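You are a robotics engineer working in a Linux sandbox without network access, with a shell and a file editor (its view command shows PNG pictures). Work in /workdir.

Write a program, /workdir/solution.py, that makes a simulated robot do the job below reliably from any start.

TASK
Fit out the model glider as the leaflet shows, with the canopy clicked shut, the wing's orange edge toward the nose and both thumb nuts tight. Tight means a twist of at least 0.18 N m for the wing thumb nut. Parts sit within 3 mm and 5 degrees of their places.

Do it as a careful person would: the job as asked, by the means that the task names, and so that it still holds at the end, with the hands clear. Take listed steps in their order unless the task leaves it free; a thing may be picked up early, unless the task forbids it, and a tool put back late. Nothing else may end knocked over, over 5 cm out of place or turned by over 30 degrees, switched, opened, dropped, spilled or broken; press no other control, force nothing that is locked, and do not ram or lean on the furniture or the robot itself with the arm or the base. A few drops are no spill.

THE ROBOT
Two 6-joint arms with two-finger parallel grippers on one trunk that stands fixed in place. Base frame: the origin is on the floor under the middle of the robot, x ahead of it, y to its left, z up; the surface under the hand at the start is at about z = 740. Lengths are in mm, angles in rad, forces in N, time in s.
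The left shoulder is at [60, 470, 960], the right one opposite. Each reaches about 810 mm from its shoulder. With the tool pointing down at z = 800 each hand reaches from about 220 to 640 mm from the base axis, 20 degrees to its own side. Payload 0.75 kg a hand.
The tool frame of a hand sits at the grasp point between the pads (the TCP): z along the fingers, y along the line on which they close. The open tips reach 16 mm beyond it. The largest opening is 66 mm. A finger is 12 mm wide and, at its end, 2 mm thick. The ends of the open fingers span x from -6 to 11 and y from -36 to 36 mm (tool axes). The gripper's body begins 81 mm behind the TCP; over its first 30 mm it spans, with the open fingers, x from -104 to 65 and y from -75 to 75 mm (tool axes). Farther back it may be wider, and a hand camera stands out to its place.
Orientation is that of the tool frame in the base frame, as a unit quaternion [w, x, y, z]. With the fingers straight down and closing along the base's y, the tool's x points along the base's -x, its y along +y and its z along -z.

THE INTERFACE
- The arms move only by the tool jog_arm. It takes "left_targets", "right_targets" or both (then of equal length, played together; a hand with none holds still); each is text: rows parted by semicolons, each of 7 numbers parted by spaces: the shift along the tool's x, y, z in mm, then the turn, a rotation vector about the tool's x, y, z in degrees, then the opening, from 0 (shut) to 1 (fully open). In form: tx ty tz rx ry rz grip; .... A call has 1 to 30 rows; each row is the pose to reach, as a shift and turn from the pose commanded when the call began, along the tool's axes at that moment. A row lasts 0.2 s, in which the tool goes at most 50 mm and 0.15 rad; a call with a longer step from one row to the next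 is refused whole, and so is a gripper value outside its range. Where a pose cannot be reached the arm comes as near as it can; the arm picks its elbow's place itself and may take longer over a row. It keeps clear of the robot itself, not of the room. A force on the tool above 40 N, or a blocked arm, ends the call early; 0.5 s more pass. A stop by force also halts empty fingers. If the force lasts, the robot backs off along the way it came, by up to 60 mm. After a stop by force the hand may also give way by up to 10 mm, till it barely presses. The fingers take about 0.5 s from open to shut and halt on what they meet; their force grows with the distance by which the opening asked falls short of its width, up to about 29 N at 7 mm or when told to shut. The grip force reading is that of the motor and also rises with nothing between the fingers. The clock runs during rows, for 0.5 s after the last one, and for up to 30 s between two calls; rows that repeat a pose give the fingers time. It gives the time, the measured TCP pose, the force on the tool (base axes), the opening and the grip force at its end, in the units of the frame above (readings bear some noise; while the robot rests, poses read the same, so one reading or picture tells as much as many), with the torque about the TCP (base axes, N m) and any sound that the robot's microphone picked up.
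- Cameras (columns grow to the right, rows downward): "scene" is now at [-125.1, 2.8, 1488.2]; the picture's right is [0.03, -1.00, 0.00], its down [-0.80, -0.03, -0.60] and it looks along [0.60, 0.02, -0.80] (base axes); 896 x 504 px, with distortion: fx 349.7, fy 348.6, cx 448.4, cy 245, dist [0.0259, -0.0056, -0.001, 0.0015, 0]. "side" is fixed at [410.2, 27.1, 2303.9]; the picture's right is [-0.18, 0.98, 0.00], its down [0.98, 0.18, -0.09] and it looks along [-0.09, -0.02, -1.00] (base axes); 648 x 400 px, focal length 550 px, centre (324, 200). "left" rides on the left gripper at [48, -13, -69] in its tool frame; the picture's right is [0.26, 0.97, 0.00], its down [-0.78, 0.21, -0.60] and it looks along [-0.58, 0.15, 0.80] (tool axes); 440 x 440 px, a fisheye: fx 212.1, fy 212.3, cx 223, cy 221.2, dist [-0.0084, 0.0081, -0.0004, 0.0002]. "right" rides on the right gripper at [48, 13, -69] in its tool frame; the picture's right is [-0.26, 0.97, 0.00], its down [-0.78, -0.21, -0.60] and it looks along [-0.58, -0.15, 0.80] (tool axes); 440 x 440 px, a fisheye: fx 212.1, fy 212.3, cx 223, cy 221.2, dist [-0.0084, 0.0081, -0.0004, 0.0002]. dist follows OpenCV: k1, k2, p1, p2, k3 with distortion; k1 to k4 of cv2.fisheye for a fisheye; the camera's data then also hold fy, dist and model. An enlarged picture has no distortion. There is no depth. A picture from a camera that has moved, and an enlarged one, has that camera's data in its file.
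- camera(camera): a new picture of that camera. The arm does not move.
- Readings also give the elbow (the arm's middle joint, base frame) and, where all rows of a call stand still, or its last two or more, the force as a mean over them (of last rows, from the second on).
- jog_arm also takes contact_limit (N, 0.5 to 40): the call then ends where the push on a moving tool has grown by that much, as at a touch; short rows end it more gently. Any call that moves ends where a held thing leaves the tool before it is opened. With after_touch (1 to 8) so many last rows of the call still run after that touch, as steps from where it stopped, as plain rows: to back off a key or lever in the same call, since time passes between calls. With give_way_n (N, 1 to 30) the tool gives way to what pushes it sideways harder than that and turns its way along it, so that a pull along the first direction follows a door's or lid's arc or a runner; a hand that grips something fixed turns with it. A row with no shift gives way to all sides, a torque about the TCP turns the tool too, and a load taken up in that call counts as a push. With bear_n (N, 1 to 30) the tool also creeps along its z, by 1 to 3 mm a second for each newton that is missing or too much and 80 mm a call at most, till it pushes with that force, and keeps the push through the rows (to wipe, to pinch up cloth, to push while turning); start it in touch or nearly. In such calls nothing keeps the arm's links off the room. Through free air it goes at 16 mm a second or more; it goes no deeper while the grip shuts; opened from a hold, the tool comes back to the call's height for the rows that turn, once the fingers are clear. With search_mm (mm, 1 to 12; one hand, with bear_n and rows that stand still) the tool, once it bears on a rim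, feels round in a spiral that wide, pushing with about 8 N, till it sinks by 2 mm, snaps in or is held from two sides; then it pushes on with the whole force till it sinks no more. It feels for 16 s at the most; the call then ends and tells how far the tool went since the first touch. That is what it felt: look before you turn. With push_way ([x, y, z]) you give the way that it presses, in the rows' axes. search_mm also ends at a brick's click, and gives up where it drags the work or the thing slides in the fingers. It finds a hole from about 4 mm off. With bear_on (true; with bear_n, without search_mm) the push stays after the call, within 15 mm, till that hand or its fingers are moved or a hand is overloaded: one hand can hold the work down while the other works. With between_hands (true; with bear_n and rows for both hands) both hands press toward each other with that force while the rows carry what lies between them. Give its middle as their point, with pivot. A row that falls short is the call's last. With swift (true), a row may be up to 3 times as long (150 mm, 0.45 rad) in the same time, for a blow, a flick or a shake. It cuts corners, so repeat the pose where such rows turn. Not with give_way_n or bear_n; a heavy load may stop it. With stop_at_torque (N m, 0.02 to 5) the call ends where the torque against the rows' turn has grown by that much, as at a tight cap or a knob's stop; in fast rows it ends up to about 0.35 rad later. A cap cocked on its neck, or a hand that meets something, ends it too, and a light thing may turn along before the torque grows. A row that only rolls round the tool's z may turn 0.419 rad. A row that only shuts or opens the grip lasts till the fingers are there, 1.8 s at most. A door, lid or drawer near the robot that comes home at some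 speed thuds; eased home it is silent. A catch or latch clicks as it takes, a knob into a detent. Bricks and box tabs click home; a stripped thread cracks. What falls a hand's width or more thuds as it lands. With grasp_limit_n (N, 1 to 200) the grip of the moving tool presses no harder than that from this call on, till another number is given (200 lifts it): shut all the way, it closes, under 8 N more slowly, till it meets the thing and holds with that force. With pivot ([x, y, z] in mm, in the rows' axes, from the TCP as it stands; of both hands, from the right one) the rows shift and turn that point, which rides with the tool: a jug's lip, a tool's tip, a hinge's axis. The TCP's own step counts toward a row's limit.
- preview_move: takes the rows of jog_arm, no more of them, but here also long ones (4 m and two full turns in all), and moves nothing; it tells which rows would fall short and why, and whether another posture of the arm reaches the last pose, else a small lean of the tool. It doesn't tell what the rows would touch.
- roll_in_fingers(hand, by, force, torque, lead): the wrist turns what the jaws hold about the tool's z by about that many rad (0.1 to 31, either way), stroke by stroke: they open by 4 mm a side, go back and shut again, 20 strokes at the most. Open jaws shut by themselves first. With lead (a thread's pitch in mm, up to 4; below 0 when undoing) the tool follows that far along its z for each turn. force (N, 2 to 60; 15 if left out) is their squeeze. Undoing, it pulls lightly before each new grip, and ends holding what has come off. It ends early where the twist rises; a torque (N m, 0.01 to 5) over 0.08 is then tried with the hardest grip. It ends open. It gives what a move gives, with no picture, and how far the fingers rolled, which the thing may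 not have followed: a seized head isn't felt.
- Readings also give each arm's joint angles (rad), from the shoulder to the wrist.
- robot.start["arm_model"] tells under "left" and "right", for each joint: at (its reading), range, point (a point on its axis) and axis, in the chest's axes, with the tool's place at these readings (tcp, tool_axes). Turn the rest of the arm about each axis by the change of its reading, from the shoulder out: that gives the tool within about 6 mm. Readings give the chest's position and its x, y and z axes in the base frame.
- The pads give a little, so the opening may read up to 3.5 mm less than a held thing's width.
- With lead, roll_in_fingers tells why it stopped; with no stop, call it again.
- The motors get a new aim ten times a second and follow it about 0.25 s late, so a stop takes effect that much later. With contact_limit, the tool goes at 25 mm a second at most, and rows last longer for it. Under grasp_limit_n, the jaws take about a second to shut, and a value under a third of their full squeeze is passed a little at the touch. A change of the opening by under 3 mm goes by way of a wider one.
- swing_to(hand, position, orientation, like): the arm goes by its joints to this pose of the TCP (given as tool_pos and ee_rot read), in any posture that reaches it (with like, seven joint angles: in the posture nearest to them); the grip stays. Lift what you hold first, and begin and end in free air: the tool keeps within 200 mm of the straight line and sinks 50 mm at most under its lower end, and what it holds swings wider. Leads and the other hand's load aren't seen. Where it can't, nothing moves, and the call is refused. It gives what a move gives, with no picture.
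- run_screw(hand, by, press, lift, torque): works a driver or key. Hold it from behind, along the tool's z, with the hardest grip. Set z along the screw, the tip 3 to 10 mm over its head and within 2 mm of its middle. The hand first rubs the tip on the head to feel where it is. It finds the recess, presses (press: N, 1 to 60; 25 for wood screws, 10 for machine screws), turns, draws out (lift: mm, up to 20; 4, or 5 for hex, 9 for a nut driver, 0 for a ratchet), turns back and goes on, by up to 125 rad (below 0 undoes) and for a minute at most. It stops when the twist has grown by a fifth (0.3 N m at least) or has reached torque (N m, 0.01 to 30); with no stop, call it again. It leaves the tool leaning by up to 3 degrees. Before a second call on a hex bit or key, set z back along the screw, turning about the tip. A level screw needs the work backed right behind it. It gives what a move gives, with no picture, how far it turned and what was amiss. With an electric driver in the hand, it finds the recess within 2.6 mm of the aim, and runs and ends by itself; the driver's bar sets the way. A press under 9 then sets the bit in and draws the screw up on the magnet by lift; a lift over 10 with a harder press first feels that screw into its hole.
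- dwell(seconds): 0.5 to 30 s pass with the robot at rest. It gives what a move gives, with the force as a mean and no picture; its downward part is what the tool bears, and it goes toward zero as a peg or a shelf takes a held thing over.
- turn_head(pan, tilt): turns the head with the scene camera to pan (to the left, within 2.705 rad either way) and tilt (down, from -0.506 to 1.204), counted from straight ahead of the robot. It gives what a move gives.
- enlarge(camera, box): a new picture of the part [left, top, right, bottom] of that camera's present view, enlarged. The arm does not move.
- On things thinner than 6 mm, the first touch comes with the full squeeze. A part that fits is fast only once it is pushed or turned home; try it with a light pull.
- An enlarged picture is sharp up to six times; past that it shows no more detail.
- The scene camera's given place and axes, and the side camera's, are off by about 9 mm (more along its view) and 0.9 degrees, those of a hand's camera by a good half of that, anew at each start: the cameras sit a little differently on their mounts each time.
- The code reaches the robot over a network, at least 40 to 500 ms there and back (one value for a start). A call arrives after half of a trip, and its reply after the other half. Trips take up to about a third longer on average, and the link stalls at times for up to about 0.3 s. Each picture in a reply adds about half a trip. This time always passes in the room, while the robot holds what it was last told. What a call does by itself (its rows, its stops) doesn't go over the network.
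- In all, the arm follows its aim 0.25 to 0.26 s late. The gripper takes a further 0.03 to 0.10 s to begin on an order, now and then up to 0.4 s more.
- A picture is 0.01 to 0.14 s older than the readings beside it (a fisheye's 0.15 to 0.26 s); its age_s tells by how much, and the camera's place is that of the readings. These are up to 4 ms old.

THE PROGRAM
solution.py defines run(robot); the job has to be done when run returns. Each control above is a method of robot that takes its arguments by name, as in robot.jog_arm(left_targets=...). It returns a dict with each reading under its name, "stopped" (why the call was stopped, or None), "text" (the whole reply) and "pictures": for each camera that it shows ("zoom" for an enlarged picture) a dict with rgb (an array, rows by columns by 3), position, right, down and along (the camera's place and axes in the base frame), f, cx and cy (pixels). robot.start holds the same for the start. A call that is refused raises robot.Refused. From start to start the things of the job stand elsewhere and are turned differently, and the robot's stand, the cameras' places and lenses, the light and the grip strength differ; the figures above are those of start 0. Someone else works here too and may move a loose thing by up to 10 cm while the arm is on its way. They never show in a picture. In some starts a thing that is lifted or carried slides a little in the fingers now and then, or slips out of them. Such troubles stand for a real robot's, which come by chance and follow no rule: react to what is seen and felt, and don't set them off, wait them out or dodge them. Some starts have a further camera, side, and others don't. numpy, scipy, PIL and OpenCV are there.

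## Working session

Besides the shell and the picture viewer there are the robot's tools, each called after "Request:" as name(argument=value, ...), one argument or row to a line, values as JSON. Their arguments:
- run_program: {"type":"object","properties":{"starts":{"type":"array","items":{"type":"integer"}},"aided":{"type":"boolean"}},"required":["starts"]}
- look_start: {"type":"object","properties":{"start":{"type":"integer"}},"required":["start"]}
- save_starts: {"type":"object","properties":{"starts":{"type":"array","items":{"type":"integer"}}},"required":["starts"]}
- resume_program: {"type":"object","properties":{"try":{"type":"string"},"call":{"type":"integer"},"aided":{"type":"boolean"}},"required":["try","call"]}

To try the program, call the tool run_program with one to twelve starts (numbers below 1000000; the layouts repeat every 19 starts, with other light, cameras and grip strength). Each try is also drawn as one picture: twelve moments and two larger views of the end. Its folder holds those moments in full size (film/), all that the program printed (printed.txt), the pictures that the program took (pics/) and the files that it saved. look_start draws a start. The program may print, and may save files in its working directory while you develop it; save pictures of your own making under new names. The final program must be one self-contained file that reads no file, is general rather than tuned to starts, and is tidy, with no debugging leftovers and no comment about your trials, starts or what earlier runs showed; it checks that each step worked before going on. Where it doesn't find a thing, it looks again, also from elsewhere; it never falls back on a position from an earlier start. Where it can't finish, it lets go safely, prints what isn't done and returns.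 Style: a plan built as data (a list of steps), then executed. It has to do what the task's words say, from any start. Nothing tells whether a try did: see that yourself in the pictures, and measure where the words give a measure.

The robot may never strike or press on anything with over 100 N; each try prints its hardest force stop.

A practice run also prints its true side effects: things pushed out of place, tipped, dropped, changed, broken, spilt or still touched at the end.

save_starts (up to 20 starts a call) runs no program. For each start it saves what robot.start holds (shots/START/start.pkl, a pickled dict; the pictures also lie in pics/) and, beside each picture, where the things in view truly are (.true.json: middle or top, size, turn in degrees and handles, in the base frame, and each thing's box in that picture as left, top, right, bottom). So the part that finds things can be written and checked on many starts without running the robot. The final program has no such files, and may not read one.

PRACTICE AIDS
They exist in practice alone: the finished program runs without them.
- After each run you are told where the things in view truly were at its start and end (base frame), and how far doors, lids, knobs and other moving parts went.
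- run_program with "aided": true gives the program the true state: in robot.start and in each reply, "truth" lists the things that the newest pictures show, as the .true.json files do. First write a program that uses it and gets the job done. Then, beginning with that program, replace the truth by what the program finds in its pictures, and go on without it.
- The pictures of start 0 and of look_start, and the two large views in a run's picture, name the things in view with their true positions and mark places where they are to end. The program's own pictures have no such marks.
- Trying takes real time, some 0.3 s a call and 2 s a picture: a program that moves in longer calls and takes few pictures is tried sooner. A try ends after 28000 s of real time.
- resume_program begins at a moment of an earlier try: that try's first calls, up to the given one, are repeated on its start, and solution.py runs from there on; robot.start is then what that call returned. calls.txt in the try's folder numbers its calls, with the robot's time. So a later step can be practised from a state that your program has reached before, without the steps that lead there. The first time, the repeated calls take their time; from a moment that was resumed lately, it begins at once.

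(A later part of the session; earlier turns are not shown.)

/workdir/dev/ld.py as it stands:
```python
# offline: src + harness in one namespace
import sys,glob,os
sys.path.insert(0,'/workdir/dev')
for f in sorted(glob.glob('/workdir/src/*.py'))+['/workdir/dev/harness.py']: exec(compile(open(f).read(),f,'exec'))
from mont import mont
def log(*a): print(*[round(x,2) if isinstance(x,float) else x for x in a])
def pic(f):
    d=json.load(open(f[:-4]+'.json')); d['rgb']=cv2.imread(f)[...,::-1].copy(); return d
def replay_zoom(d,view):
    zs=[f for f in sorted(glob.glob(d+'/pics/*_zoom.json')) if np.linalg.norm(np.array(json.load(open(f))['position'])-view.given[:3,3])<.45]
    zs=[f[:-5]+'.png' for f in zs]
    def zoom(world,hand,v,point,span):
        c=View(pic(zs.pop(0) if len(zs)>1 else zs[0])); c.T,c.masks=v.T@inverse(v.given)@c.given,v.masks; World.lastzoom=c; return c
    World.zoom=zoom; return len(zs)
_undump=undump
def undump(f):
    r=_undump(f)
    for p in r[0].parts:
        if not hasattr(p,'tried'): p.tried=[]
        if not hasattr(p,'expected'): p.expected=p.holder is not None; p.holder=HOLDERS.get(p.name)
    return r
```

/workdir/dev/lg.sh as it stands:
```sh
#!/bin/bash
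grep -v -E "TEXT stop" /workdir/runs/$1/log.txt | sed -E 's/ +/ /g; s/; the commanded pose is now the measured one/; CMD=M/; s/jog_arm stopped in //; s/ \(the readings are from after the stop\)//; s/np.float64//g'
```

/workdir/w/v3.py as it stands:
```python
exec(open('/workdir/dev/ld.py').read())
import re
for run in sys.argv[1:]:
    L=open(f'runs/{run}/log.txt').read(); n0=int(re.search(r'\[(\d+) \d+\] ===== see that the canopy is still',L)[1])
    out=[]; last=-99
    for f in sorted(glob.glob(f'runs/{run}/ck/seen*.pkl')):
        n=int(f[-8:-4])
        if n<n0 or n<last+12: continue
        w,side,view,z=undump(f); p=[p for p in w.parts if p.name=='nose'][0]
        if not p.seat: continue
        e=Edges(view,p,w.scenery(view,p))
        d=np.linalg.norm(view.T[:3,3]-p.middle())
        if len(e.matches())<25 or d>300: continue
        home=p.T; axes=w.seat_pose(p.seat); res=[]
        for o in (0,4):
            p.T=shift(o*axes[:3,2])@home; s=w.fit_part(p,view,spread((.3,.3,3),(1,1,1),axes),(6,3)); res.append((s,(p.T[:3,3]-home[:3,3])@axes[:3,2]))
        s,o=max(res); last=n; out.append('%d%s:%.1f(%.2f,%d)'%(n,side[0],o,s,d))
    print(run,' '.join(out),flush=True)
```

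```bash
cd /workdir && timeout 560 python3 w/v3.py 022_start172 022_start175 022_start171 021_start166 2>&1 | cut -c1-1500; for r in 022_start172 022_start175 022_start171 021_start166; do echo $r; dev/lg.sh $r | grep ===== | sed -E 's/\[([0-9]+) [0-9]+\] ===== (.*)/\1:\2;/' | tail -17| tr -d '\n'; echo; done
```

```text
022_start172 694l:0.1(0.92,218) 731l:0.0(0.85,151) 788r:0.8(0.88,272) 828r:-0.1(0.90,226) 1181l:1.8(0.84,152) 1207l:1.7(0.85,220) 1559l:2.1(0.83,149)
022_start175 267l:0.3(0.86,162) 318l:0.5(0.75,192) 734r:-0.0(0.89,292) 747r:0.0(0.86,289) 765r:0.1(0.80,287) 843l:0.2(0.78,147)
022_start171 282l:0.2(0.86,173) 332l:0.3(0.90,165) 896l:0.2(0.79,151)
021_start166 259l:0.3(0.91,161) 306l:0.3(0.90,160) 421l:0.3(0.86,158) 763r:0.6(0.82,296) 776r:0.5(0.69,291) 794r:0.8(0.64,289) 860l:0.5(0.18,178) 875l:0.0(0.13,247) 937l:0.2(0.90,133)
022_start172
265:click the canopy shut;313:push the nose onto its peg;392:see that the canopy is still shut;392:make room for tail and wing;417:put the tailplane on its pins;469:push the fin on;525:put the wing on its studs;585:bring the far wing within reach;601:put the far thumb nut on;642:tighten the far thumb nut;1169:put the near thumb nut on;1284:tighten the near thumb nut;1413:bring the wingtips within reach;1413:put the far wingtip sensor in;1469:put the near wingtip sensor in;1533:put the glider back where it stood;1555:see that all has stayed in place;
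022_start175
195:push the nose onto its peg;248:see that the canopy is still shut;248:make room for tail and wing;248:put the tailplane on its pins;298:push the fin on;353:put the wing on its studs;391:bring the far wing within reach;391:put the far thumb nut on;439:tighten the far thumb nut;567:put the near thumb nut on;606:tighten the near thumb nut;719:bring the wingtips within reach;719:put the far wingtip sensor in;776:put the near wingtip sensor in;839:put the glider back where it stood;839:see that all has stayed in place;873:take the hands clear;
022_start171
201:push the nose onto its peg;262:see that the canopy is still shut;262:make room for tail and wing;262:put the tailplane on its pins;314:push the fin on;364:put the wing on its studs;406:bring the far wing within reach;406:put the far thumb nut on;450:tighten the far thumb nut;592:put the near thumb nut on;629:tighten the near thumb nut;756:bring the wingtips within reach;756:put the far wingtip sensor in;812:put the near wingtip sensor in;892:put the glider back where it stood;892:see that all has stayed in place;918:take the hands clear;
021_start166
190:push the nose onto its peg;244:see that the canopy is still shut;244:make room for tail and wing;244:put the tailplane on its pins;291:push the fin on;339:put the wing on its studs;393:bring the far wing within reach;435:put the far thumb nut on;473:tighten the far thumb nut;589:put the near thumb nut on;637:tighten the near thumb nut;751:bring the wingtips within reach;751:put the far wingtip sensor in;807:put the near wingtip sensor in;857:put the glider back where it stood;875:see that all has stayed in place;960:take the hands clear;
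```

```bash
cd /workdir && python3 - <<'E'
import cv2, numpy as np, glob
ims=[]
for r in ('022_start175','022_start171','022_start178','022_start172'):
    fs=sorted(glob.glob(f'/workdir/runs/{r}/ck/*_seat_nose.jpg')); print(r,[f[-18:] for f in fs])
    for f in (fs[0],fs[-1]):
        i=cv2.resize(cv2.imread(f),(450,450)); cv2.putText(i,r[-3:]+' '+f[-18:-14],(5,20),0,0.7,(0,255,255),2); ims.append(i)
cv2.imwrite('/workdir/w/t.png',np.vstack([np.hstack(ims[0::2]),np.hstack(ims[1::2])]))
E
```

```text
022_start175 ['0248_seat_nose.jpg', '0844_seat_nose.jpg', '0848_seat_nose.jpg']
022_start171 ['0262_seat_nose.jpg', '0897_seat_nose.jpg']
022_start178 ['0315_seat_nose.jpg', '0899_seat_nose.jpg']
022_start172 ['0392_seat_nose.jpg', '1560_seat_nose.jpg', '1564_seat_nose.jpg']
```

View /workdir/w/t.png

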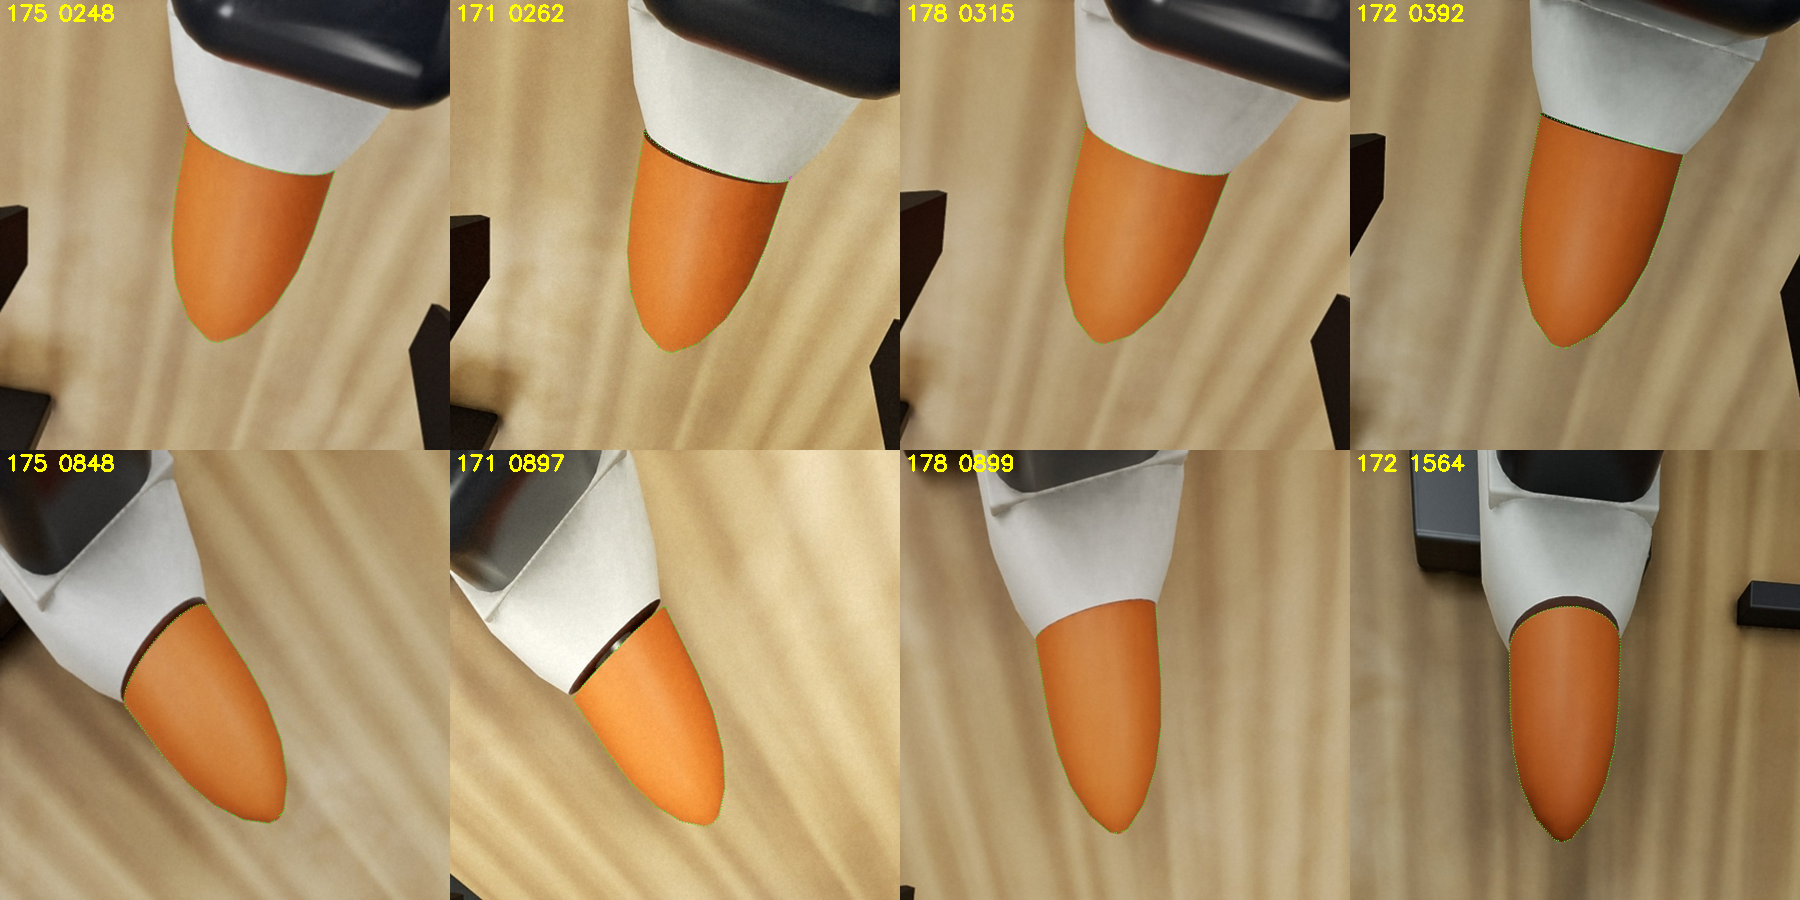

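```bash
cd /workdir && dev/lg.sh 022_start177 | awk '/===== put the far wingtip/{f=1} f' | grep -E "=====|TROUBLE|measure_seating|push_home|plan_route|press_on|try_mouth|feel_for|confirm" | cut -c1-180 | head -40; echo; dev/lg.sh 022_start188 | awk '/===== push the nose/{f=1} /===== see that the canopy/{f=0} f' | grep -E "=====|TROUBLE|measure_seating|push|plan_route|press_on|try_mouth|feel_for|confirm|recog" | cut -c1-180 | head -50; for r in $(ls runs | grep -E '^022_start' | grep -v png); do echo -n "$r: "; dev/lg.sh $r | grep "turn_nut.*twist 0.[1-9]" | sed -E 's/.*out (\S+) angle (\S+) twist (\S+).*/\3/' | tr '\n' ' '; echo " mouth tries $(dev/lg.sh $r | grep -c try_mouth) feel $(dev/lg.sh $r | grep -c feel_for_mouth)"; done;  for r in $(ls runs | grep -E '^021_start' | grep -v png); do echo -n "$r mouth tries $(dev/lg.sh $r | grep -c try_mouth) feel $(dev/lg.sh $r | grep -c feel_for_mouth); "; done
```

```text
[798 1483] ===== put the far wingtip sensor in
[798 1483] plan_route sensor 1.09 right z [-.28 .26 -.92] w 17 stage None
[798 1483] plan_route sensor 1.09 right z [-.19 -.33 -.92] w 17 stage None
[803 1494] confirm sensor True [74.1 -215.9 18.1] up[-.00 -.00 1.00] 0.71
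[826 1537] press_on left [9.9 75.6 111.4] z [.60 -.16 -.79] [-6.8 8.9 18.3]
[836 1554] try_mouth [-0.1 -1.2 2.5] rot [-0.6 0.7 -0.1] F [-8.7 -7.2 1.8]
[845 1567] push_home [-0.6 -0.1 0.4] rot [-0.6 0.9 0] F [8.2 6.4 0.9]
[855 1580] measure_seating sensor sup 0.65 out 1.4 beside 0.3 turned 0.4
[855 1580] ===== put the near wingtip sensor in
[855 1580] plan_route sensor 0.34 right z [.00 -.00 -1.00] w 17 stage None
[861 1599] confirm sensor True [95.4 -451.8 6] up[.00 .00 1.00] 0.61
[880 1639] press_on left [7.8 75.2 112.4] z [-.44 -.45 -.78] [-2.7 4.8 19.1]
[886 1648] try_mouth [0.2 0.5 2.8] rot [-1.1 0.7 -0.2] F [-2.7 -7.6 1.3]
[896 1661] push_home [0.5 -0.1 1.3] rot [-1.4 0.8 0] F [-3.8 -8.6 -2]
[905 1672] measure_seating sensor sup 0.68 out 1.9 beside 0.5 turned 0.5
[910 1680] measure_seating sensor sup 0.62 out 0.7 beside 0.3 turned 0.2
[910 1680] ===== put the glider back where it stood
[910 1680] ===== see that all has stayed in place
[915 1692] measure_seating nose sup 0.67 out 0.2 beside 0.2 turned 0.8
[919 1696] measure_seating canopy sup 0.63 out 0.3 beside 0.4 turned 1.0
[924 1705] measure_seating fin sup 0.69 out 0.5 beside 0.2 turned 0.4
[928 1712] measure_seating sensor sup 0.66 out 1.8 beside 0.3 turned 0.3
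[932 1720] measure_seating sensor sup 0.69 out 0.9 beside 0.5 turned 0.4
[936 1725] measure_seating sensor sup 0.57 out 3.6 beside 0.2 turned 1.0
[940 1731] measure_seating sensor sup 0.67 out 0.4 beside 0.4 turned 0.4
[940 1731] TROUBLE Trouble("the sensor isn't in its place")
[947 1741] plan_route sensor 0.63 left z [-.01 .00 -1.00] w 17 stage None
[952 1751] confirm sensor True [-154.8 6.6 94.8] up[-.00 .00 1.00] 0.65
[974 1790] press_on right [-4.3 -21.5 85.5] z [-.12 -.06 -.99] [0.2 0.4 19.2]
[981 1801] try_mouth [1.2 -2.5 8.3] rot [0.2 -0.2 -0.1] F [0.1 0.8 10.6]
[985 1813] feel_for_mouth [-0.6 0.6 0.8] rot [0 -0.5 0.5] F [0.8 -0.8 7.3]
[997 1829] push_home [0.7 -0.9 1.7] rot [-0.1 -0.6 0.4] F [-4.4 12.3 -1.2]
[1006 1841] measure_seating sensor sup 0.65 out 0.3 beside 0.4 turned 0.2
[1011 1850] measure_seating nose sup 0.74 out 0.1 beside 0.2 turned 0.5
[1015 1854] measure_seating canopy sup 0.70 out -1.7 beside 0.2 turned 0.4
[1020 1864] measure_seating fin sup 0.69 out 0.5 beside 0.3 turned 0.4
[1024 1871] measure_seating sensor sup 0.68 out 1.5 beside 0.3 turned 0.3
[1028 1877] measure_seating sensor sup 0.61 out 1.7 beside 0.2 turned 0.8
[1032 1883] measure_seating sensor sup 0.66 out 0.4 beside 0.4 turned 0.4
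[1032 1883] ===== take the hands clear

[219 337] ===== push the nose onto its peg
[219 337] plan_route nose 0.0 left z [.00 -.00 -1.00] w 32 stage None
[223 343] confirm nose True [89.8 348 33.8] up[-.00 -1.00 -.00] 0.86
[245 379] push r 4.0 [13.3 -4.9 79.4] [-8.3 -10.1 14.6]
[246 381] push r 4.0 [14.1 -4.1 79.4] [-5.3 -7.8 17.2]
[247 383] push r 4.0 [14.4 -3.3 79.5] [-3.6 -6.8 20.1]
[247 383] press_on right [14.4 -3.3 79.5] z [-.20 .37 -.91] [-3.6 -6.8 20.1]
[257 396] try_mouth [-0.5 2 24.2] rot [-0.6 0.2 0.4] F [-5.2 7.3 2.7]
[261 406] feel_for_mouth [0 4.6 16.7] rot [0.8 0.6 2.1] F [-4.9 12.2 1.3]
[269 418] push l 10.0 [12 199.2 53.2] [-10.8 14.1 3.4]
[270 420] push l 10.0 [15.6 194.1 53.6] [-11.8 17.3 4.6]
[271 422] push l 8.96 [18.3 186.2 53.7] [-11.2 18.1 3.8]
[272 424] push l 7.0 [19.9 179.7 53.7] [-9.9 17.3 4.1]
[276 431] push_home [9.7 2.4 -7.1] rot [0.2 -0.2 1.3] F [3 -4.7 2.8]
[285 444] measure_seating nose sup 0.52 out 10.6 beside 0.6 turned 0.7
[290 454] measure_seating nose sup 0.44 out 12.7 beside 0.5 turned 1.3
[290 454] TROUBLE Trouble("the nose isn't in its place")
[298 468] plan_route nose 0.0 left z [.00 .01 -1.00] w 32 stage None
[303 477] confirm nose True [20 193.7 56] up[-.00 -1.00 -.10] 0.83
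[324 512] push r 4.0 [18.5 -22.7 79.2] [-7.8 -6.8 12.8]
[325 514] push r 4.0 [19.6 -21.2 79.5] [-4.5 -4.3 15.9]
[326 516] push r 4.0 [19.9 -20.8 79.4] [-3.6 -4.7 19.2]
[326 516] press_on right [19.9 -20.8 79.4] z [-.20 .35 -.92] [-3.6 -4.7 19.2]
[332 524] try_mouth [0.3 -0.6 19.4] rot [-1.5 -0.7 0.1] F [-0.3 1.7 1.3]
[336 529] push l 10.0 [20.6 180 55.2] [-7.4 8 1.3]
[337 532] push l 10.0 [21.3 170 55.1] [-8.1 9.5 1.8]
[338 534] push l 7.0 [21.6 169.7 54.8] [-12.3 15.5 6.2]
[342 538] push_home [-0.1 -0.1 0.6] rot [0.1 -0.1 0.8] F [-2.1 1.7 -1.1]
[351 550] measure_seating nose sup 0.64 out 0.1 beside 0.2 turned 0.5
022_start171: 0.24 0.23  mouth tries 12 feel 2
022_start172: 0.28 0.28  mouth tries 15 feel 3
022_start173: 0.27 0.34  mouth tries 12 feel 7
022_start175: 0.24 0.29  mouth tries 12 feel 4
022_start177: 0.28 0.29  mouth tries 13 feel 3
022_start178: 0.27 0.29  mouth tries 12 feel 4
022_start180: 0.25 0.26  mouth tries 12 feel 4
022_start181: 0.27 0.27  mouth tries 12 feel 5
022_start183: 0.26 0.19 0.25  mouth tries 12 feel 3
022_start186: 0.28 0.27  mouth tries 12 feel 3
022_start187: 0.27 0.28  mouth tries 12 feel 7
022_start188: 0.29 0.25  mouth tries 13 feel 3
021_start153 mouth tries 12 feel 7; 021_start154 mouth tries 12 feel 7; 021_start155 mouth tries 13 feel 7; 021_start157 mouth tries 12 feel 8; 021_start160 mouth tries 13 feel 4; 021_start161 mouth tries 12 feel 4; 021_start163 mouth tries 12 feel 3; 021_start165 mouth tries 15 feel 4; 021_start166 mouth tries 15 feel 10; 021_start167 mouth tries 12 feel 4; 021_start169 mouth tries 11 feel 3; 021_start170 mouth tries 13 feel 3; 
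```

```bash
cd /workdir && cat src/h_routes.py src/f_world.py
```

```text
# ---------------------------------------------------------------- choosing grasps and paths

PARK = np.array([0.0, -0.25, 1.85, 0.0, 1.5, 0.0])
HOVER = 40.0
MARGINAL = 8
LAST_RESORT = 40
ATTITUDES = np.array([turn(Z, yaw) @ turn(Y, np.pi + lean) for yaw in np.arange(0, 360, 15) * DEG for lean in np.arange(-45, 46, 7.5) * DEG])

SIGHT_LINE = np.linspace((22, 0, -62), (44, 0, -124), 6)

Route = namedtuple("Route", "cost hand grasp pick staging")


def overdraft(shortfall, allowed):
    """What it costs to fall short of a safety margin: much for a little, and infinite beyond what is allowed."""
    return np.where(shortfall < 0, 0, np.where(shortfall < allowed, MARGINAL * (1 + shortfall / allowed), np.inf))


def tightness(clearance):
    """What it costs a hand to have so little room."""
    return np.clip(1 - clearance / 6, 0, None) + overdraft(0.5 - clearance, 3)


def strain(hand, poses):
    """What it costs to work at each hand pose; infinite where the hand can't get there from above."""
    joints = hand.calibration.joints(poses)
    room = np.minimum(joint_room(joints), joint_room(hand.calibration.joints(raised(poses, HOVER))) + 0.06)
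    tilt = np.arccos(np.clip(-poses[:, 2, 2], -1, 1))
    camera_height = poses[:, 2, :3] @ unit(hand.calibration.mount[:3, 3])
    cost = ((tilt / (50 * DEG)) ** 2 + 1.5 * np.clip((1.1 - joints[:, 2]) / 0.6, 0, None) ** 2
            + np.clip(1 - room / 0.25, 0, None) ** 2 + 2 * np.clip(0.7 - camera_height, 0, None) + 8 * poses[:, 2, 1] ** 2)
    return cost + overdraft(0.02 - room, 0.07)


def working_cost(hand, poses, gaps, relief, lean=27 * DEG):
    """As strain, but also counting how near the hand comes to other things."""
    cost = np.full(len(poses), np.inf)
    open_ones = np.flatnonzero((poses[:, 2, 2] < -0.3) & (np.abs(poses[:, 2, 1]) < np.sin(lean)))
    cost[open_ones] = strain(hand, poses[open_ones])
    open_ones = np.flatnonzero(np.isfinite(cost))
    for batch in np.array_split(open_ones, len(open_ones) // 2000 + 1):
        hidden = relief.above(poses[batch], SIGHT_LINE, 2) < 0
        cost[batch] += tightness(relief.clearance(poses[batch], gaps)) + hidden
    return cost


def grasp_costs(hand, kind, poses, relief, spare, lean=27 * DEG):
    """Costs of holding a part at each pose, by grasp and symmetry, and the hand's poses for them."""
    hands = poses[:, None, None] @ (kind.symmetries @ np.array([g.hand for g in kind.grasps])[:, None])
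    widths = np.array([g.width for g in kind.grasps])
    cost = np.zeros(hands.shape[:3])
    for width in np.unique(widths):
        some = hands[:, widths == width]
        gaps = width, min(width + spare, FULL_GAP)
        cost[:, widths == width] = working_cost(hand, some.reshape(-1, 4, 4), gaps, relief, lean).reshape(some.shape[:3])
    return cost + np.array([g.cost for g in kind.grasps])[:, None] / 2, hands


def pick_cost(world, part, relief):
    return min(grasp_costs(hand, part.kind, part.T[None], relief, 10)[0].min() for hand in world.hands.values())


def free_spots(kind, relief):
    """Spots that are spread over the board and have room for a part."""
    spots = np.mgrid[-110:111:20, -400:401:20].reshape(2, -1).T.astype(float)
    ring = lathe([(0, r) for r in np.linspace(0, kind.radius + 22, 6)], sides=24)
    spots = spots[relief.above(np.array([shift(x, y, 0) for x, y in spots]), ring, 1) > -0.5]
    spots = spots[(np.abs(spots) < BOARD_HALF - min(kind.radius, 20) - 5).all(1)]
    chosen = list(spots[np.argsort(np.linalg.norm(spots - (-110, 0), axis=1))[:1]])
    while 0 < len(chosen) < 12:
        apart = np.linalg.norm(spots[:, None] - chosen, axis=2).min(1)
        chosen.append(spots[(apart / (200 + np.linalg.norm(spots - (-110, 0), axis=1))).argmax()])
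    return chosen


def staging_poses(kind, relief):
    """Poses in which a part can be set down on the board, and the cost of each."""
    options = [(kind.resting(up, yaw, x, y, 0.0), cost) for x, y in free_spots(kind, relief) for up, cost in kind.rests
               for yaw in ([0] if kind.round and abs(up[2]) == 1 else np.arange(0, 360, 22.5) * DEG)]
    return np.array([T for T, _ in options]).reshape(-1, 4, 4), np.array([cost for _, cost in options])


def poses_as_held(hand, relief):
    """Poses in which the held part is just over the board, however it lies in the fingers."""
    kind = hand.holding.kind
    return np.array([kind.resting(-hand.hold[2, :3], yaw, x, y, floor) for x, y in free_spots(kind, relief)
                     for yaw in np.arange(0, 360, 90) * DEG for floor in (0, 6)]).reshape(-1, 4, 4)


def plan_route(world, part, goals, surcharges=(0, 0)):
    """The first move of the cheapest way to one of the goals, setting the part down on the way if need be.

    The surcharges are what it costs besides to do the last move with each hand.
    """
    relief, kind, hands = world.relief(part), part.kind, list(world.hands.values())
    picks, poses = zip(*(grasp_costs(hand, kind, part.T[None], relief, 10) for hand in hands))
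    picks = np.array(picks)[:, 0]
    # A way of picking that fails again and again gives way to others.
    for T in part.tried[1:]:
        picks += 2 * np.exp(-(((np.array(poses)[:, 0] - T) / (0.5, 0.5, 0.5, 20)) ** 2).sum((-1, -2)))
    direct = np.array([grasp_costs(hand, kind, goals, relief, 6)[0].min((0, 2)) + more for hand, more in zip(hands, surcharges)])
    onward, stages = direct, None
    if (picks.min(2) + direct).min() > 5:
        stages, extra = staging_poses(kind, relief)
        there = np.array([grasp_costs(hand, kind, stages, relief, 14, 5 * DEG)[0].min(2) for hand in hands])
        for _ in range(3):
            via = there + (3 + extra + (there + onward[:, None]).min((0, 2)))[:, None]
            onward = np.minimum(direct, via.min(1, initial=np.inf))
    # As a last resort the part is moved anyhow, to where it may lie better.
    total = picks + np.minimum(onward, LAST_RESORT + direct.min())[..., None]
    h, g, s = np.unravel_index(total.argmin(), total.shape)
    if not np.isfinite(total[h, g, s]):
        return None
    staging = None if direct[h, g] <= onward[h, g] else stages[via[h, :, g].argmin()]
    return Route(total[h, g, s], hands[h], kind.grasps[g], poses[h][0, g, s], staging)


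def plan_place(hand, goals, costs, relief):
    """Of the poses that look like one of the goals, the best for the part as it is held, or None."""
    options = (goals[:, None] @ hand.holding.kind.symmetries).reshape(-1, 4, 4)
    cost = working_cost(hand, options @ inverse(hand.hold), (hand.gap, min(hand.gap + 5, FULL_GAP)), relief)
    cost += np.repeat(np.broadcast_to(costs, len(goals)), len(hand.holding.kind.symmetries))
    if not np.isfinite(cost).any():
        return None
    return options[(cost - 0.1 * np.einsum("nij,ij->n", options[:, :3, :3], hand.held_pose()[:3, :3])).argmin()]


def widest_opening(relief, T, width):
    """How far fingers at a pose may open round a thing without touching others."""
    openings = np.minimum(width + np.array([22, 16, 10]), FULL_GAP)
    return next((gap for gap in openings if relief.clearance(T[None], gap)[0] > 1), openings[-1])


def bulk(hand, poses):
    """For each pose, points on the outside of the hand and its forearm."""
    points = np.vstack([BODY_SKIN[::2], SHANK_SKIN[::4], SHANK_SKIN[::4] * (1, -1, 1)])
    elbows = apply(hand.calibration.base(), forward(hand.side, hand.calibration.joints(poses))[1])
    forearms = np.linspace(poses[:, :3, 3] - (WRIST_TO_TCP + TIP[2, 3]) * poses[:, :3, 2], elbows, 10, axis=1)
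    return np.hstack([points @ np.swapaxes(poses[:, :3, :3], 1, 2) + poses[:, None, :3, 3]]
                     + [forearms + 30 * side * axis for axis in (X, Y, Z) for side in (-1, 1)])


def crowding(hand, poses, other, others_poses):
    """What it costs a hand to be at each pose while the other one goes through its own poses."""
    apart = KDTree(bulk(other, others_poses).reshape(-1, 3)).query(bulk(hand, poses), distance_upper_bound=100)[0].min(1)
    return np.where(apart > 25, 3 * np.clip(1 - apart / 100, 0, None), np.inf)


def travel(world, hand, target, relief=None, **options):
    """Takes a hand up, across clear of everything, and down to the target."""
    relief, start, calibration = relief or world.relief(), hand.pose(), hand.calibration
    gaps = hand.gap, options.get("opening", hand.gap)
    lowest, highest = sorted((start[2, 3], target[2, 3]))
    for height in np.arange(max(lowest, 60), highest + 250, 20):
        ends = [raised(T, max(height - T[2, 3], 0)) for T in (start, target)]
        first, last = (np.clip(calibration.joints(T), JOINT_LOW - 0.1, JOINT_HIGH + 0.05) for T in ends)
        across = np.linspace(first, last, 4 + int(np.abs(last - first).max() / 0.05))
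        poses = calibration.hand(across)
        room = relief.clearance(poses, gaps).min()
        if hand.holding:
            room = min(room, relief.above(poses @ hand.hold, hand.holding.kind.skin, 2).min())
        if room > 18:
            break
    legs = [hand.line(start, poses[0]), across, hand.line(poses[-1], target)]
    moving = [leg for leg, before in zip(legs, (hand.joints, first, last)) if np.abs(leg[-1] - before).max() > 0.004]
    stopped = hand.follow(*(moving or legs[-1:]), step=32 if hand.holding else 45, **options)
    if stopped:
        raise Trouble(f"the {hand.side} hand was stopped on its way ({stopped})")


def park(world, hand):
    if np.abs(hand.joints - PARK).max() > 0.15:
        travel(world, hand, hand.calibration.hand(PARK))


def make_way_for(world, hand):
    for other in world.hands.values():
        if other is not hand:
            park(world, other)
# ---------------------------------------------------------------- keeping track of the work

WELL_SEEN = 0.42
# Fits of a held part: how far it starts out slid, its doubt, the reaches in the wide and in all views, and a handicap.
HOLD_TRIES = [(0, ((1.0, 0.6, 1.0), (1.2, 2, 0.8)), (), (16, 7, 3), 0),
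              (0, ((4, 1, 4), (3, 10, 3)), (), (45, 20, 8, 3), 0.05),
              *[(slid, ((6, 1, 6), (3, 15, 3)), (35, 16), (25, 10, 4), 0.05) for slid in (0, -15, 15)]]


class World:
    """Where the board, the fuselage, the parts and the hands are believed to be."""
    FUSELAGE_FLOOR = spread((0.6, 0.6, 0.03), (0.03, 0.03, 0.25))

    def __init__(self, robot):
        self.robot = robot
        self.sounds = []
        self.hands = {side: Hand(robot, side, self.sounds) for side in ("left", "right")}
        self.table, self.board = Body(TABLE, np.eye(4)), Body(BOARD, np.eye(4))
        self.fuselage = Body(FUSELAGE, shift(10, 0, 0))
        self.fuselage_doubt = np.linalg.inv(spread((8, 8, 0.03), (0.03, 0.03, 3)))
        self.parts = [Part(name) for name in KINDS for _ in range(2 if name in ("nut", "sensor") else 1)]
        self.base = self.seen = self.glider_home = None
        self.viewpoints = defaultdict(list)

    def other(self, hand):
        return self.hands["left" if hand.side == "right" else "right"]

    def held(self):
        return [hand.holding for hand in self.hands.values() if hand.holding]

    def glider(self):
        return [self.fuselage] + [part for part in self.parts if part.seat]

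    def seat_pose(self, seat, out=0.0):
        return self.fuselage.T @ seat.T @ shift(0, 0, out)

    def standing(self, *but):
        """All bodies at rest whose places are known."""
        away = self.held() + list(but)
        return [self.board, self.fuselage] + [p for p in self.parts if p.T is not None and p not in away]

    def relief(self, *but):
        return Relief(self.standing(*but), self.base)

    def disturb(self, shift_mm=1.5, turn_deg=1.0):
        """Notes that the glider has been touched and may have slid."""
        self.fuselage_doubt = self.fuselage_doubt + np.linalg.inv(spread((shift_mm, shift_mm, 1e-3), (1e-3, 1e-3, turn_deg)))

    def scenery(self, view, *more):
        """The bodies in a view; the fingers in it only hide things."""
        return [self.table] + self.standing(*more) + view.masks + list(more)

    def support(self, body, view):
        return Edges(view, body, self.scenery(view, *([body] if isinstance(body, Part) else []))).support()

    @staticmethod
    def guess_board(view, gaps):
        """The pose in the base frame at which the board best accounts for the colour of wood, with gaps of some size filled."""
        cell, guesses = 5, []
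        colour = view.rgb.astype(np.float32) + 12
        yellow = np.clip((colour[..., 1] - colour[..., 2]) / colour.sum(2), 0, 0.12)
        grid = np.mgrid[-500:501:cell, -850:851:cell].transpose(1, 2, 0)
        pattern = np.pad(np.ones(2 * BOARD_HALF // cell, np.float32), 12)
        for yaw in np.arange(-45, 46, 2.5) * DEG:
            frame = shift(450, 0, TABLE_HEIGHT + BOARD_THICKNESS) @ turn(Z, yaw)
            pixels = view.project(apply(frame, np.c_[grid.reshape(-1, 2), np.zeros(grid.size // 2)]))
            wood = cv2.morphologyEx(view.read(yellow, pixels.reshape(grid.shape)), cv2.MORPH_CLOSE, np.ones((gaps // cell + 1, 1)))
            match = cv2.matchTemplate(wood, pattern, cv2.TM_CCOEFF_NORMED)
            corner = np.unravel_index(match.argmax(), match.shape)
            guesses.append((match.max(), frame @ shift(*(grid[corner] + (np.array(pattern.shape) - 1) * cell / 2), 0)))
        return max(guesses, key=lambda g: g[0])[1]

    def find_board(self, picture):
        """Finds the board in a picture of the scene camera and sets up the kit frame. Tells whether it did."""
        view, kit, results = View(picture), [self.board, self.fuselage], []
        for guess in [T @ shift(0, along, 0) for T in [self.guess_board(view, gaps) for gaps in (0, 60, 120)] for along in (0, -25, 25)]:
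            view.T, view.masks = inverse(guess) @ view.given, [Body(PLATFORM, inverse(guess), mask=True)]
            fit([(view, kit, self.scenery(view))], [unknown([view] + view.masks, spread((25, 25, 10), (1, 1, 2)))], (10, 6, 4, 3))
            results.append((np.mean([self.support(body, view) for body in kit]), view.T))
        support, view.T = max(results, key=lambda r: r[0])
        if support < 0.42:
            return False
        # The board lies level on the table, whatever the error of the camera's mount.
        seen, eye = view.given @ inverse(view.T), view.given[:3, 3]
        place = eye + swing_onto(seen[:3, 2], Z) @ (seen[:3, 3] - eye)
        self.base = inverse(pose(turn(Z, rotvec(seen)[2]), (*place[:2], TABLE_HEIGHT + BOARD_THICKNESS)))
        for side, hand in self.hands.items():
            hand.calibration = Calibration(side, self.base, inverse(TIP) @ hand.given_mount)
        return True

    @staticmethod
    def find_fingers(hand, views):
        """Finds where the camera truly sits on a hand, from the outline of the open fingers."""
        fingers = Body(finger_pair(hand.gap, FINGER), np.eye(4))
        bodies = [fingers, Body(finger_pair(hand.gap, *KNUCKLE), np.eye(4), mask=True), Body(BACKDROP, np.eye(4))]
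        given = inverse(TIP) @ hand.given_mount
        for view in views:
            view.T = given
        fit([(view, [fingers], bodies) for view in views], [unknown(views, spread((4, 4, 8), 0.4, given))], (35, 20, 8, 3))
        hand.calibration.mount = views[0].T
        return max(Edges(view, fingers, bodies).support() for view in views) > 0.6

    def snap(self, hand):
        """Takes a picture with a hand's camera, from where the hand's readings put it."""
        hand.come_to_rest()
        return View(self.robot.camera(camera=hand.side)["pictures"][hand.side])

    def zoom(self, hand, view, point, span):
        """An enlarged picture of the surroundings of a point in the hand's present view."""
        half = np.clip(view.focal[0] * np.arctan(span / np.linalg.norm(point - view.T[:3, 3])), 37, 115)
        middle = np.clip(view.project(point)[0], half, view.size - half)
        box = [int(v) for v in np.r_[middle - half, middle + half]]
        close = View(self.robot.enlarge(camera=hand.side, box=box)["pictures"]["zoom"])
        close.T, close.masks = view.T @ inverse(view.given) @ close.given, view.masks
        return close

    def look(self, hand, view=None):
        """Learns from pictures where the hand, the glider and the part in the fingers are."""
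        view, calibration, part = view or self.snap(hand), hand.calibration, hand.holding
        view.T = calibration.camera(hand.joints)
        view.masks = [Body(shape, hand.pose(), mask=True) for shape in (finger_pair(hand.gap, FINGER, *KNUCKLE), PALM)]
        view.masks.append(Body(PLATFORM, self.base, mask=True))
        views = [view]
        if part:
            part.T = hand.held_pose()
            views.append(self.zoom(hand, view, part.middle(), min(part.kind.radius + 15, 75)))
            self.fit_hold(hand, views)
            view.masks.append(Body(part.shape, hand.held_pose(), mask=True))
        covariance = self.track(views, calibration.doubt(hand.joints))
        calibration.learn(hand.joints, view.T, covariance)
        if part:
            part.T = hand.held_pose()
        return view

    def glider_support(self, view):
        """How well a view bears out the glider's pose; None if it shows too little of the glider."""
        matches = np.concatenate([Edges(view, body, self.scenery(view)).matches() for body in self.glider()])
        return matches.mean() if len(matches) > 120 else None

    def move_glider(self, T):
        """Takes the fuselage to be at a new pose, with all that is fitted to it."""
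        motion = T @ np.linalg.inv(self.fuselage.T)
        for body in self.glider():
            body.T = motion @ body.T

    def relocate(self, view, span, spacing):
        """Searches round the glider's place for one that suits a view clearly better. Tells whether there is one."""
        glider, before = self.glider(), self.fuselage.T
        results = [(max((self.seen or 0) + 0.07, 0.36), before)]
        for x, y in itertools.product(np.arange(-span, span + 1, spacing), repeat=2):
            self.move_glider(shift(x, y, 0) @ before)
            doubt = spread((0.6 * spacing, 0.6 * spacing, 0.03), (0.03, 0.03, 3 + spacing / 5))
            fit([(view, glider, self.scenery(view))], [unknown(glider, doubt)], (40, 20, 8, 3), 6)
            results.append((self.glider_support(view) or 0, self.fuselage.T))
        best = max(results, key=lambda r: r[0])[1]
        self.move_glider(best)
        return best is not before

    def track(self, views, doubt):
        """As fit_views, with a search if the glider doesn't seem to be where it was."""
        cameras = views + views[0].masks
        before = [camera.T for camera in cameras]
        covariance = self.fit_views(views, doubt)
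        if self.seen is not None and self.seen < WELL_SEEN and self.relocate(views[0], 16, 16):
            for camera, T in zip(cameras, before):
                camera.T = T
            self.disturb(2, 1)
            covariance = self.fit_views(views, doubt)
        return covariance

    def fit_views(self, views, doubt):
        """Fits the camera and the glider to a picture and its enlargements. Returns the covariance of the camera's pose."""
        view, glider = views[0], self.glider()
        unknowns = [unknown(views + view.masks, np.linalg.inv(doubt)), unknown(glider, np.linalg.inv(self.fuselage_doubt))]
        near = max(view.T[2, 3] - 50, 90)
        blur = view.focal[0] * np.sqrt(np.trace(doubt[:3, :3] + self.fuselage_doubt[:3, :3]) / near ** 2 + np.trace(doubt[3:, 3:]))
        reaches = (45, 25, 12, 5, 3) if blur > 12 else (22, 8, 3) if blur > 5 else (12, 5, 3)
        sights = [(each, [self.board] + glider, self.scenery(each)) for each in views]
        seen = fit(sights[:1], unknowns, reaches)
        if len(views) > 1:
            seen = fit(sights, unknowns, (9, 4))
        covariance = np.linalg.inv(seen + block_diag(*[u.information for u in unknowns]))
        self.fuselage_doubt = np.diag(np.maximum(np.diag(covariance[6:, 6:]), 1 / np.diag(self.FUSELAGE_FLOOR)))
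        self.seen = self.glider_support(view)
        return covariance[:6, :6]

    def fit_hold(self, hand, views):
        """Measures how the held part sits between the fingers, allowing that it has slid."""
        part, T, results = hand.holding, hand.pose(), []
        sights = [(view, [part], self.scenery(view, part)) for view in views]
        for slid, doubt, first, reaches, handicap in HOLD_TRIES:
            part.T = T @ shift(slid, 0, 0) @ hand.hold
            unknowns = [unknown([Body(None, T), part], spread(*doubt, T))]
            fit(sights[:1], unknowns, first)
            fit(sights, unknowns, reaches)
            results.append((np.mean([self.support(part, view) for view in views]) - handicap, inverse(T) @ part.T))
            if results[-1][0] > 0.76:
                break
        hand.hold_support, hand.hold = max(results, key=lambda r: r[0])

    def fit_part(self, part, view, information, reaches):
        """Fits a part that stands still to a picture. Returns how well the picture bears it out."""
        fit([(view, [part], self.scenery(view, part))], [unknown([Body(None, shift(part.middle())), part], information)], reaches)
        return self.support(part, view)
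```

```bash
cd /workdir && cp -r src bak/src_022 && cat dev/ed.py dev/full.py dev/harness.py && cat dev/wrap.py | head -150
```

```text
def edit(f,*pairs):
    s=open(f).read()
    for a,b in pairs:
        if isinstance(a,tuple):
            i=s.index(a[0]); j=s.index(a[1],i+1) if a[1] else len(s); s=s[:i]+b+s[j:]
        else:
            assert s.count(a)==1,(f,a,s.count(a)); s=s.replace(a,b)
    open(f,'w').write(s)
def choose(plan): return plan,3,2900
import os, pickle, time, json, glob, sys, traceback
np.set_printoptions(precision=2,suppress=True,linewidth=250)
START=int(os.path.basename(os.getcwd()).split('start')[-1].split('_')[0]) if 'start' in os.path.basename(os.getcwd()) else 0
LOG=None; ROB=None
def log(*a):
    global LOG
    if LOG is None: LOG=open('log.txt','a',buffering=1)
    print('[%d %.0f]'%(ROB.n,ROB.t) if ROB else '',*[round(x,2) if isinstance(x,float) else x for x in a],file=LOG)
class Rec:
    def __init__(s,robot,n=0):
        global ROB
        s.r=robot; s.start=robot.start; s.Refused=robot.Refused; s.n=n; s.t=0; s.calls=[]; ROB=s; s.wall=0
    def __getattr__(s,n):
        f=getattr(s.r,n)
        def g(**k):
            t=time.time(); s.n+=1; r=f(**k); s.wall+=time.time()-t; s.t=r.get('t',s.t); s.calls.append((s.n,n,k,{a:b for a,b in r.items() if a!='pictures'}))
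            if r['stopped']: log('STOPPED',n,r['stopped'])
            for line in r['text'].split('\n'):
                if n not in('camera','enlarge') and not line.startswith('rested') and not line.startswith(('t:','left','right','chest','head','stop')): log('TEXT',line[:400])
            return r
        return g
    def save(s): pickle.dump(s.calls,open('calls.pkl','wb'))
def draw(view,counted,bodies,scale=1,most=500):
    im=cv2.resize(view.rgb[...,::-1],None,fx=scale,fy=scale,interpolation=cv2.INTER_CUBIC)
    for b in counted:
        e=Edges(view,b,bodies,most)
        if not len(e.uv): continue
        t=e.matches()
        for u,tt in zip(e.uv,t):
            x,y=((u+.5)*scale).astype(int); im[y:y+1+(scale>1),x:x+1+(scale>1)]=(0,255,0) if tt>.3 else (255,0,255)
    return im
def tw(A,B):
    d=twist_between(A,B); return np.r_[d[:3],d[3:]/DEG].round(2)
def _vget(s): d=dict(s.__dict__); d.pop('signal',None); d['rgb']=cv2.imencode('.png',d['rgb'])[1]; return d
def _vset(s,d): s.__dict__.update(d); s.rgb=cv2.imdecode(s.rgb,1); s.signal=cv2.GaussianBlur(s.rgb.astype(np.float32) @ CHANNELS.T, (0, 0), 0.6)
View.__getstate__=_vget; View.__setstate__=_vset
class P(pickle.Pickler):
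    def persistent_id(s,o):
        if isinstance(o,Rec): return 'robot'
        if isinstance(o,Kind): return 'kind:'+[k for k,v in KINDS.items() if v is o][0]
        if isinstance(o,Shape):
            for k,v in KINDS.items():
                if v.shape is o: return 'shape:'+k
            for k in('TABLE','BOARD','FUSELAGE'):
                if globals()[k] is o: return 'g:'+k
        if isinstance(o,type) and globals().get(o.__name__) is o and o.__module__==World.__module__: return 'g:'+o.__name__
class U(pickle.Unpickler):
    def persistent_load(s,i):
        if i=='robot': return ROB
        a,b=i.split(':'); return globals()[b] if a=='g' else KINDS[b] if a=='kind' else KINDS[b].shape
def dump(o,f): P(open(f,'wb')).dump(o)
def undump(f): return U(open(f,'rb')).load()
NAMES={'nose ballast':'ballast','model battery':'battery','flight logger':'logger','canopy':'canopy','wing thumb nut':'nut','wingtip sensor':'sensor'}
def true_things(K): return json.load(open(glob.glob(f'/workdir/shots/{K%19}/pics/*scene.true.json')[0]))['things']
def true_board(K): return np.array([x for x in true_things(K) if 'board' in x['name']][0]['centre'][:2]+[752.])
def true_parts(K):
    th=json.load(open(glob.glob(f'/workdir/shots/{K%19}/pics/*scene.true.json')[0]))['things']; B=[x for x in th if 'board' in x['name']][0]['centre']; out=[]
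    for t in th:
        if t['name'] in NAMES:
            p=Part(NAMES[t['name']]); p.T=shift(np.array(t['centre'])-[B[0],B[1],752])@turn(Z,(t['yaw']+(30 if p.name=='sensor' else 90))*DEG)@shift(-p.kind.centre); p.tilt=t['tilt']; out.append(p)
    return out


import functools
def safe(f):
    def g(*a,**k):
        try: return f(*a,**k)
        except Exception as e: log('DEVERR',repr(e)[:100])
    return g
@safe
def ck(o,name):
    os.makedirs('ck',exist_ok=True); dump(o,'ck/%s%04d.pkl'%(name,ROB.n if ROB else 0))
def jpg(name,im): os.makedirs('ck',exist_ok=True); cv2.imwrite('ck/%04d_%s.jpg'%(ROB.n,name),im,[cv2.IMWRITE_JPEG_QUALITY,88])
def r1(v): return '['+' '.join('%.1f'%x for x in np.ravel(v)).replace('-0.0','0').replace('.0','')+']'
def r2(v): return '['+' '.join('%.2f'%x for x in np.ravel(v)).replace('0.','.')+']'
LASTZOOM=[None]
_zoom=World.zoom
def zoom(world,*a,**k): LASTZOOM[0]=_zoom(world,*a,**k); return LASTZOOM[0]
World.zoom=zoom
_look=World.look
def look(world,hand,view=None,**k):
    view=view or world.snap(hand); ck((world,hand.side,view),'look'); LASTZOOM[0]=view
    T0=hand.pose(); H0=hand.hold
    view=_look(world,hand,view,**k)
    @safe
    def rest():
        log('see',hand.side[0],'d',r1(tw(T0,hand.pose())),'fus',r1(tw(shift(10,0,0),world.fuselage.T)[[0,1,5]]),'sup',world.seen and float(world.seen),
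            *(['hold',r1(tw(hand.pose()@H0,hand.held_pose())),hand.hold_support] if hand.holding else []))
        ck((world,hand.side,view,LASTZOOM[0] if hand.holding else None),'seen')
    rest()
    return view
World.look=look
def fx(hand): return r1(hand.force)
def wrap_log(owner,name,fmt,pre=None):
    f=getattr(owner,name) if isinstance(owner,type) else globals()[name]
    def g(*a,**k):
        if pre: safe(pre)(*a,**k)
        t=time.process_time(); r=f(*a,**k); dt=time.process_time()-t; m=safe(fmt)(r,*a,**k)
        if m is not None: log(name,*m,*(['%.0fs'%dt] if dt>4 else []))
        return r
    setattr(owner,name,g) if isinstance(owner,type) else globals().__setitem__(name,g)
def lie(p): return None if p.T is None else r1(p.middle())+' up'+r2(p.T[2,:3])
def shot(world,part,view,tag):
    if part.T is not None and view is not None: jpg(tag+'_'+part.name,draw(view,[part],world.scenery(view,part),2))
wrap_log(None,'recognise',lambda r,w,p,v,pl:(shot(w,p,v,'rec'),(p.name,r1(pl),float(r),lie(p)))[1],lambda w,p,v,pl:ck((w,p,v,pl),'rec_'+p.name))
wrap_log(None,'confirm',lambda r,w,h,p:(shot(w,p,LASTZOOM[0],'con'),ck((w,p,LASTZOOM[0]),'con'),(p.name,r,lie(p),p.T is not None and w.support(p,LASTZOOM[0])))[2])
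wrap_log(None,'plan_route',lambda r,w,p,*g:(p.name,None) if r is None else (p.name,float(r.cost),r.hand.side,'z',r2(r.pick[:3,2]),'w',r.grasp.width,'stage',None if r.staging is None else r1(r.staging[:3,3])+r2(r.staging[2,:3])))
wrap_log(None,'pick_up',lambda r,w,p,ro:(p.name,r,'gap',ro.hand.gap,fx(ro.hand)))
wrap_log(None,'set_down',lambda r,w,h,*a:(h.side,))
wrap_log(None,'press_on',lambda r,*a:(r.side,r1(r.pose()[:3,3]),'z',r2(r.pose()[:3,2]),fx(r)))
wrap_log(None,'plan_strokes',lambda r,*a:(r[0].side,len(r[1]),'lean',round(angle_between(r[1][0][:3,2],-Z)/DEG)))
wrap_log(None,'turn_nut',lambda r,w,h,s,g,o,sn:('out',float(o),'angle %.0f twist %.2f friction %.2f'%(r[0]/DEG,r[1],np.mean(h.idle_twists))))
wrap_log(None,'slide_glider',lambda r,w,g:(r1(tw(g,w.fuselage.T)),))
wrap_log(None,'plan_slide',lambda r,w,g:(r1(tw(shift(10,0,0),g)),r[0].side,r1(r[1][:3,3]),r2(r[1][:3,2]),'leg',r1(tw(shift(10,0,0),r[2]))))
wrap_log(None,'handiest_place',lambda r,w,s:(r is w.fuselage.T,r1(tw(shift(10,0,0),r))))
wrap_log(None,'put_aside',lambda r,w,p,re:(p.name,lie(p)))
wrap_log(World,'relocate',lambda r,w,*a:(r,r1(tw(shift(10,0,0),w.fuselage.T))))
wrap_log(World,'move_glider',lambda r,w,T:(r1(tw(shift(10,0,0),T)),fx(w.hands['left']),fx(w.hands['right'])) if sys._getframe(3).f_code.co_name=='drag_glider' else None)
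def _ms(r,w,h,p):
    home=p.T; p.T=r.T; safe(shot)(w,p,LASTZOOM[0],'seat'); p.T=home; ck((w,p,LASTZOOM[0]),'seat')
    return (p.name,'sup %.2f out %.1f beside %.1f turned %.1f'%r[:4])
wrap_log(None,'measure_seating',_ms)
def ms(m): return (r1(m.offset()),'rot',r1(tw(m.target(m.out()),m.hand.pose())[3:]),'F',fx(m.hand))
for n in('look','line_up','try_mouth','feel_for_mouth','push_home','back_off'): wrap_log(Mating,n,lambda r,m,*a:ms(m))
wrap_log(Hand,'push',lambda r,h,way,d,**k:(h.side[0],float(d),r1(h.pose()[:3,3]),fx(h)))
wrap_log(Hand,'creep',lambda r,h,T,*a,**k:(h.side[0],r1(tw(T,h.pose())),fx(h)) if r else None)
wrap_log(Hand,'grip',lambda r,h,o,**k:(float(o),h.gap,r1(h.pose()[:3,3])))
wrap_log(Hand,'twist',lambda r,h,a:(r,'gap',h.gap,r1(h.pose()[:3,3]),'yaw %.3f'%np.arctan2(*h.pose()[1::-1,1]),fx(h)))
@safe
def report(world):
    for t in true_parts(START):
        ps=[p for p in world.parts if p.name==t.name and p.T is not None]
        p=min(ps,key=lambda p:np.linalg.norm(p.middle()-t.middle())) if ps else None
        log('FOUND',t.name,'tilt',t.tilt,*(('MISSING',) if p is None else (r1(p.middle()-t.middle()),'tilt',round(angle_between(p.T[:3,2],Z)/DEG))))
def cheat(world):
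    for t in true_parts(START):
        p=[p for p in world.parts if p.name==t.name and p.T is None][0]; p.T=t.T
        if t.tilt>45: p.T=p.kind.resting(-Z if t.tilt>150 else Y if p.name=='sensor' else X,0.4,*t.middle()[:2],0 if (np.abs(t.middle()[:2])<BOARD_HALF).all() else -12)
    for p in world.parts:
        if p.T is None: p.T=HOLDERS[p.name]
        p.expected=False
class TimeUp(BaseException): pass
LIMIT=[1e9]
_jog=Hand.jog
def jog(h,*a,**k):
    if ROB.t>LIMIT[0]: raise TimeUp()
    return _jog(h,*a,**k)
Hand.jog=jog
def attempt(world,skill,*a):
    try: skill(world,*a)
    except (Trouble,ROB.Refused) as e: log('TROUBLE',repr(e)); return str(e)
    except Exception as e: log('TROUBLE',traceback.format_exc()); return repr(e)[:80]
_carry_out=carry_out
def carry_out(world,step):
    log('=====',step.title); ck((world,step.title),'step')
    r=_carry_out(world,step)
    if step.title.startswith('see where'): report(world)
    ROB.save(); return r
_run=run
# the plan holds the unwrapped skills
PLAN=[s._replace(skill=globals()[s.skill.__name__]) for s in PLAN]
def run(robot):
    global PLAN,ATTEMPTS
    robot=Rec(robot); t0=time.time(); PLAN,ATTEMPTS,LIMIT[0]=choose(PLAN)
    try: _run(robot)
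    except TimeUp: log('TIME UP'); print('time up')
    finally: robot.save(); log('wall',time.time()-t0,robot.wall,time.process_time())
def only(plan,*words,find=False):
    keep=[s for s in plan[2:-1] if any(w in s.title for w in words)]
    return plan[:1]+(plan[1:2] if find else [Step('cheat',cheat)])+keep+plan[-1:]
```

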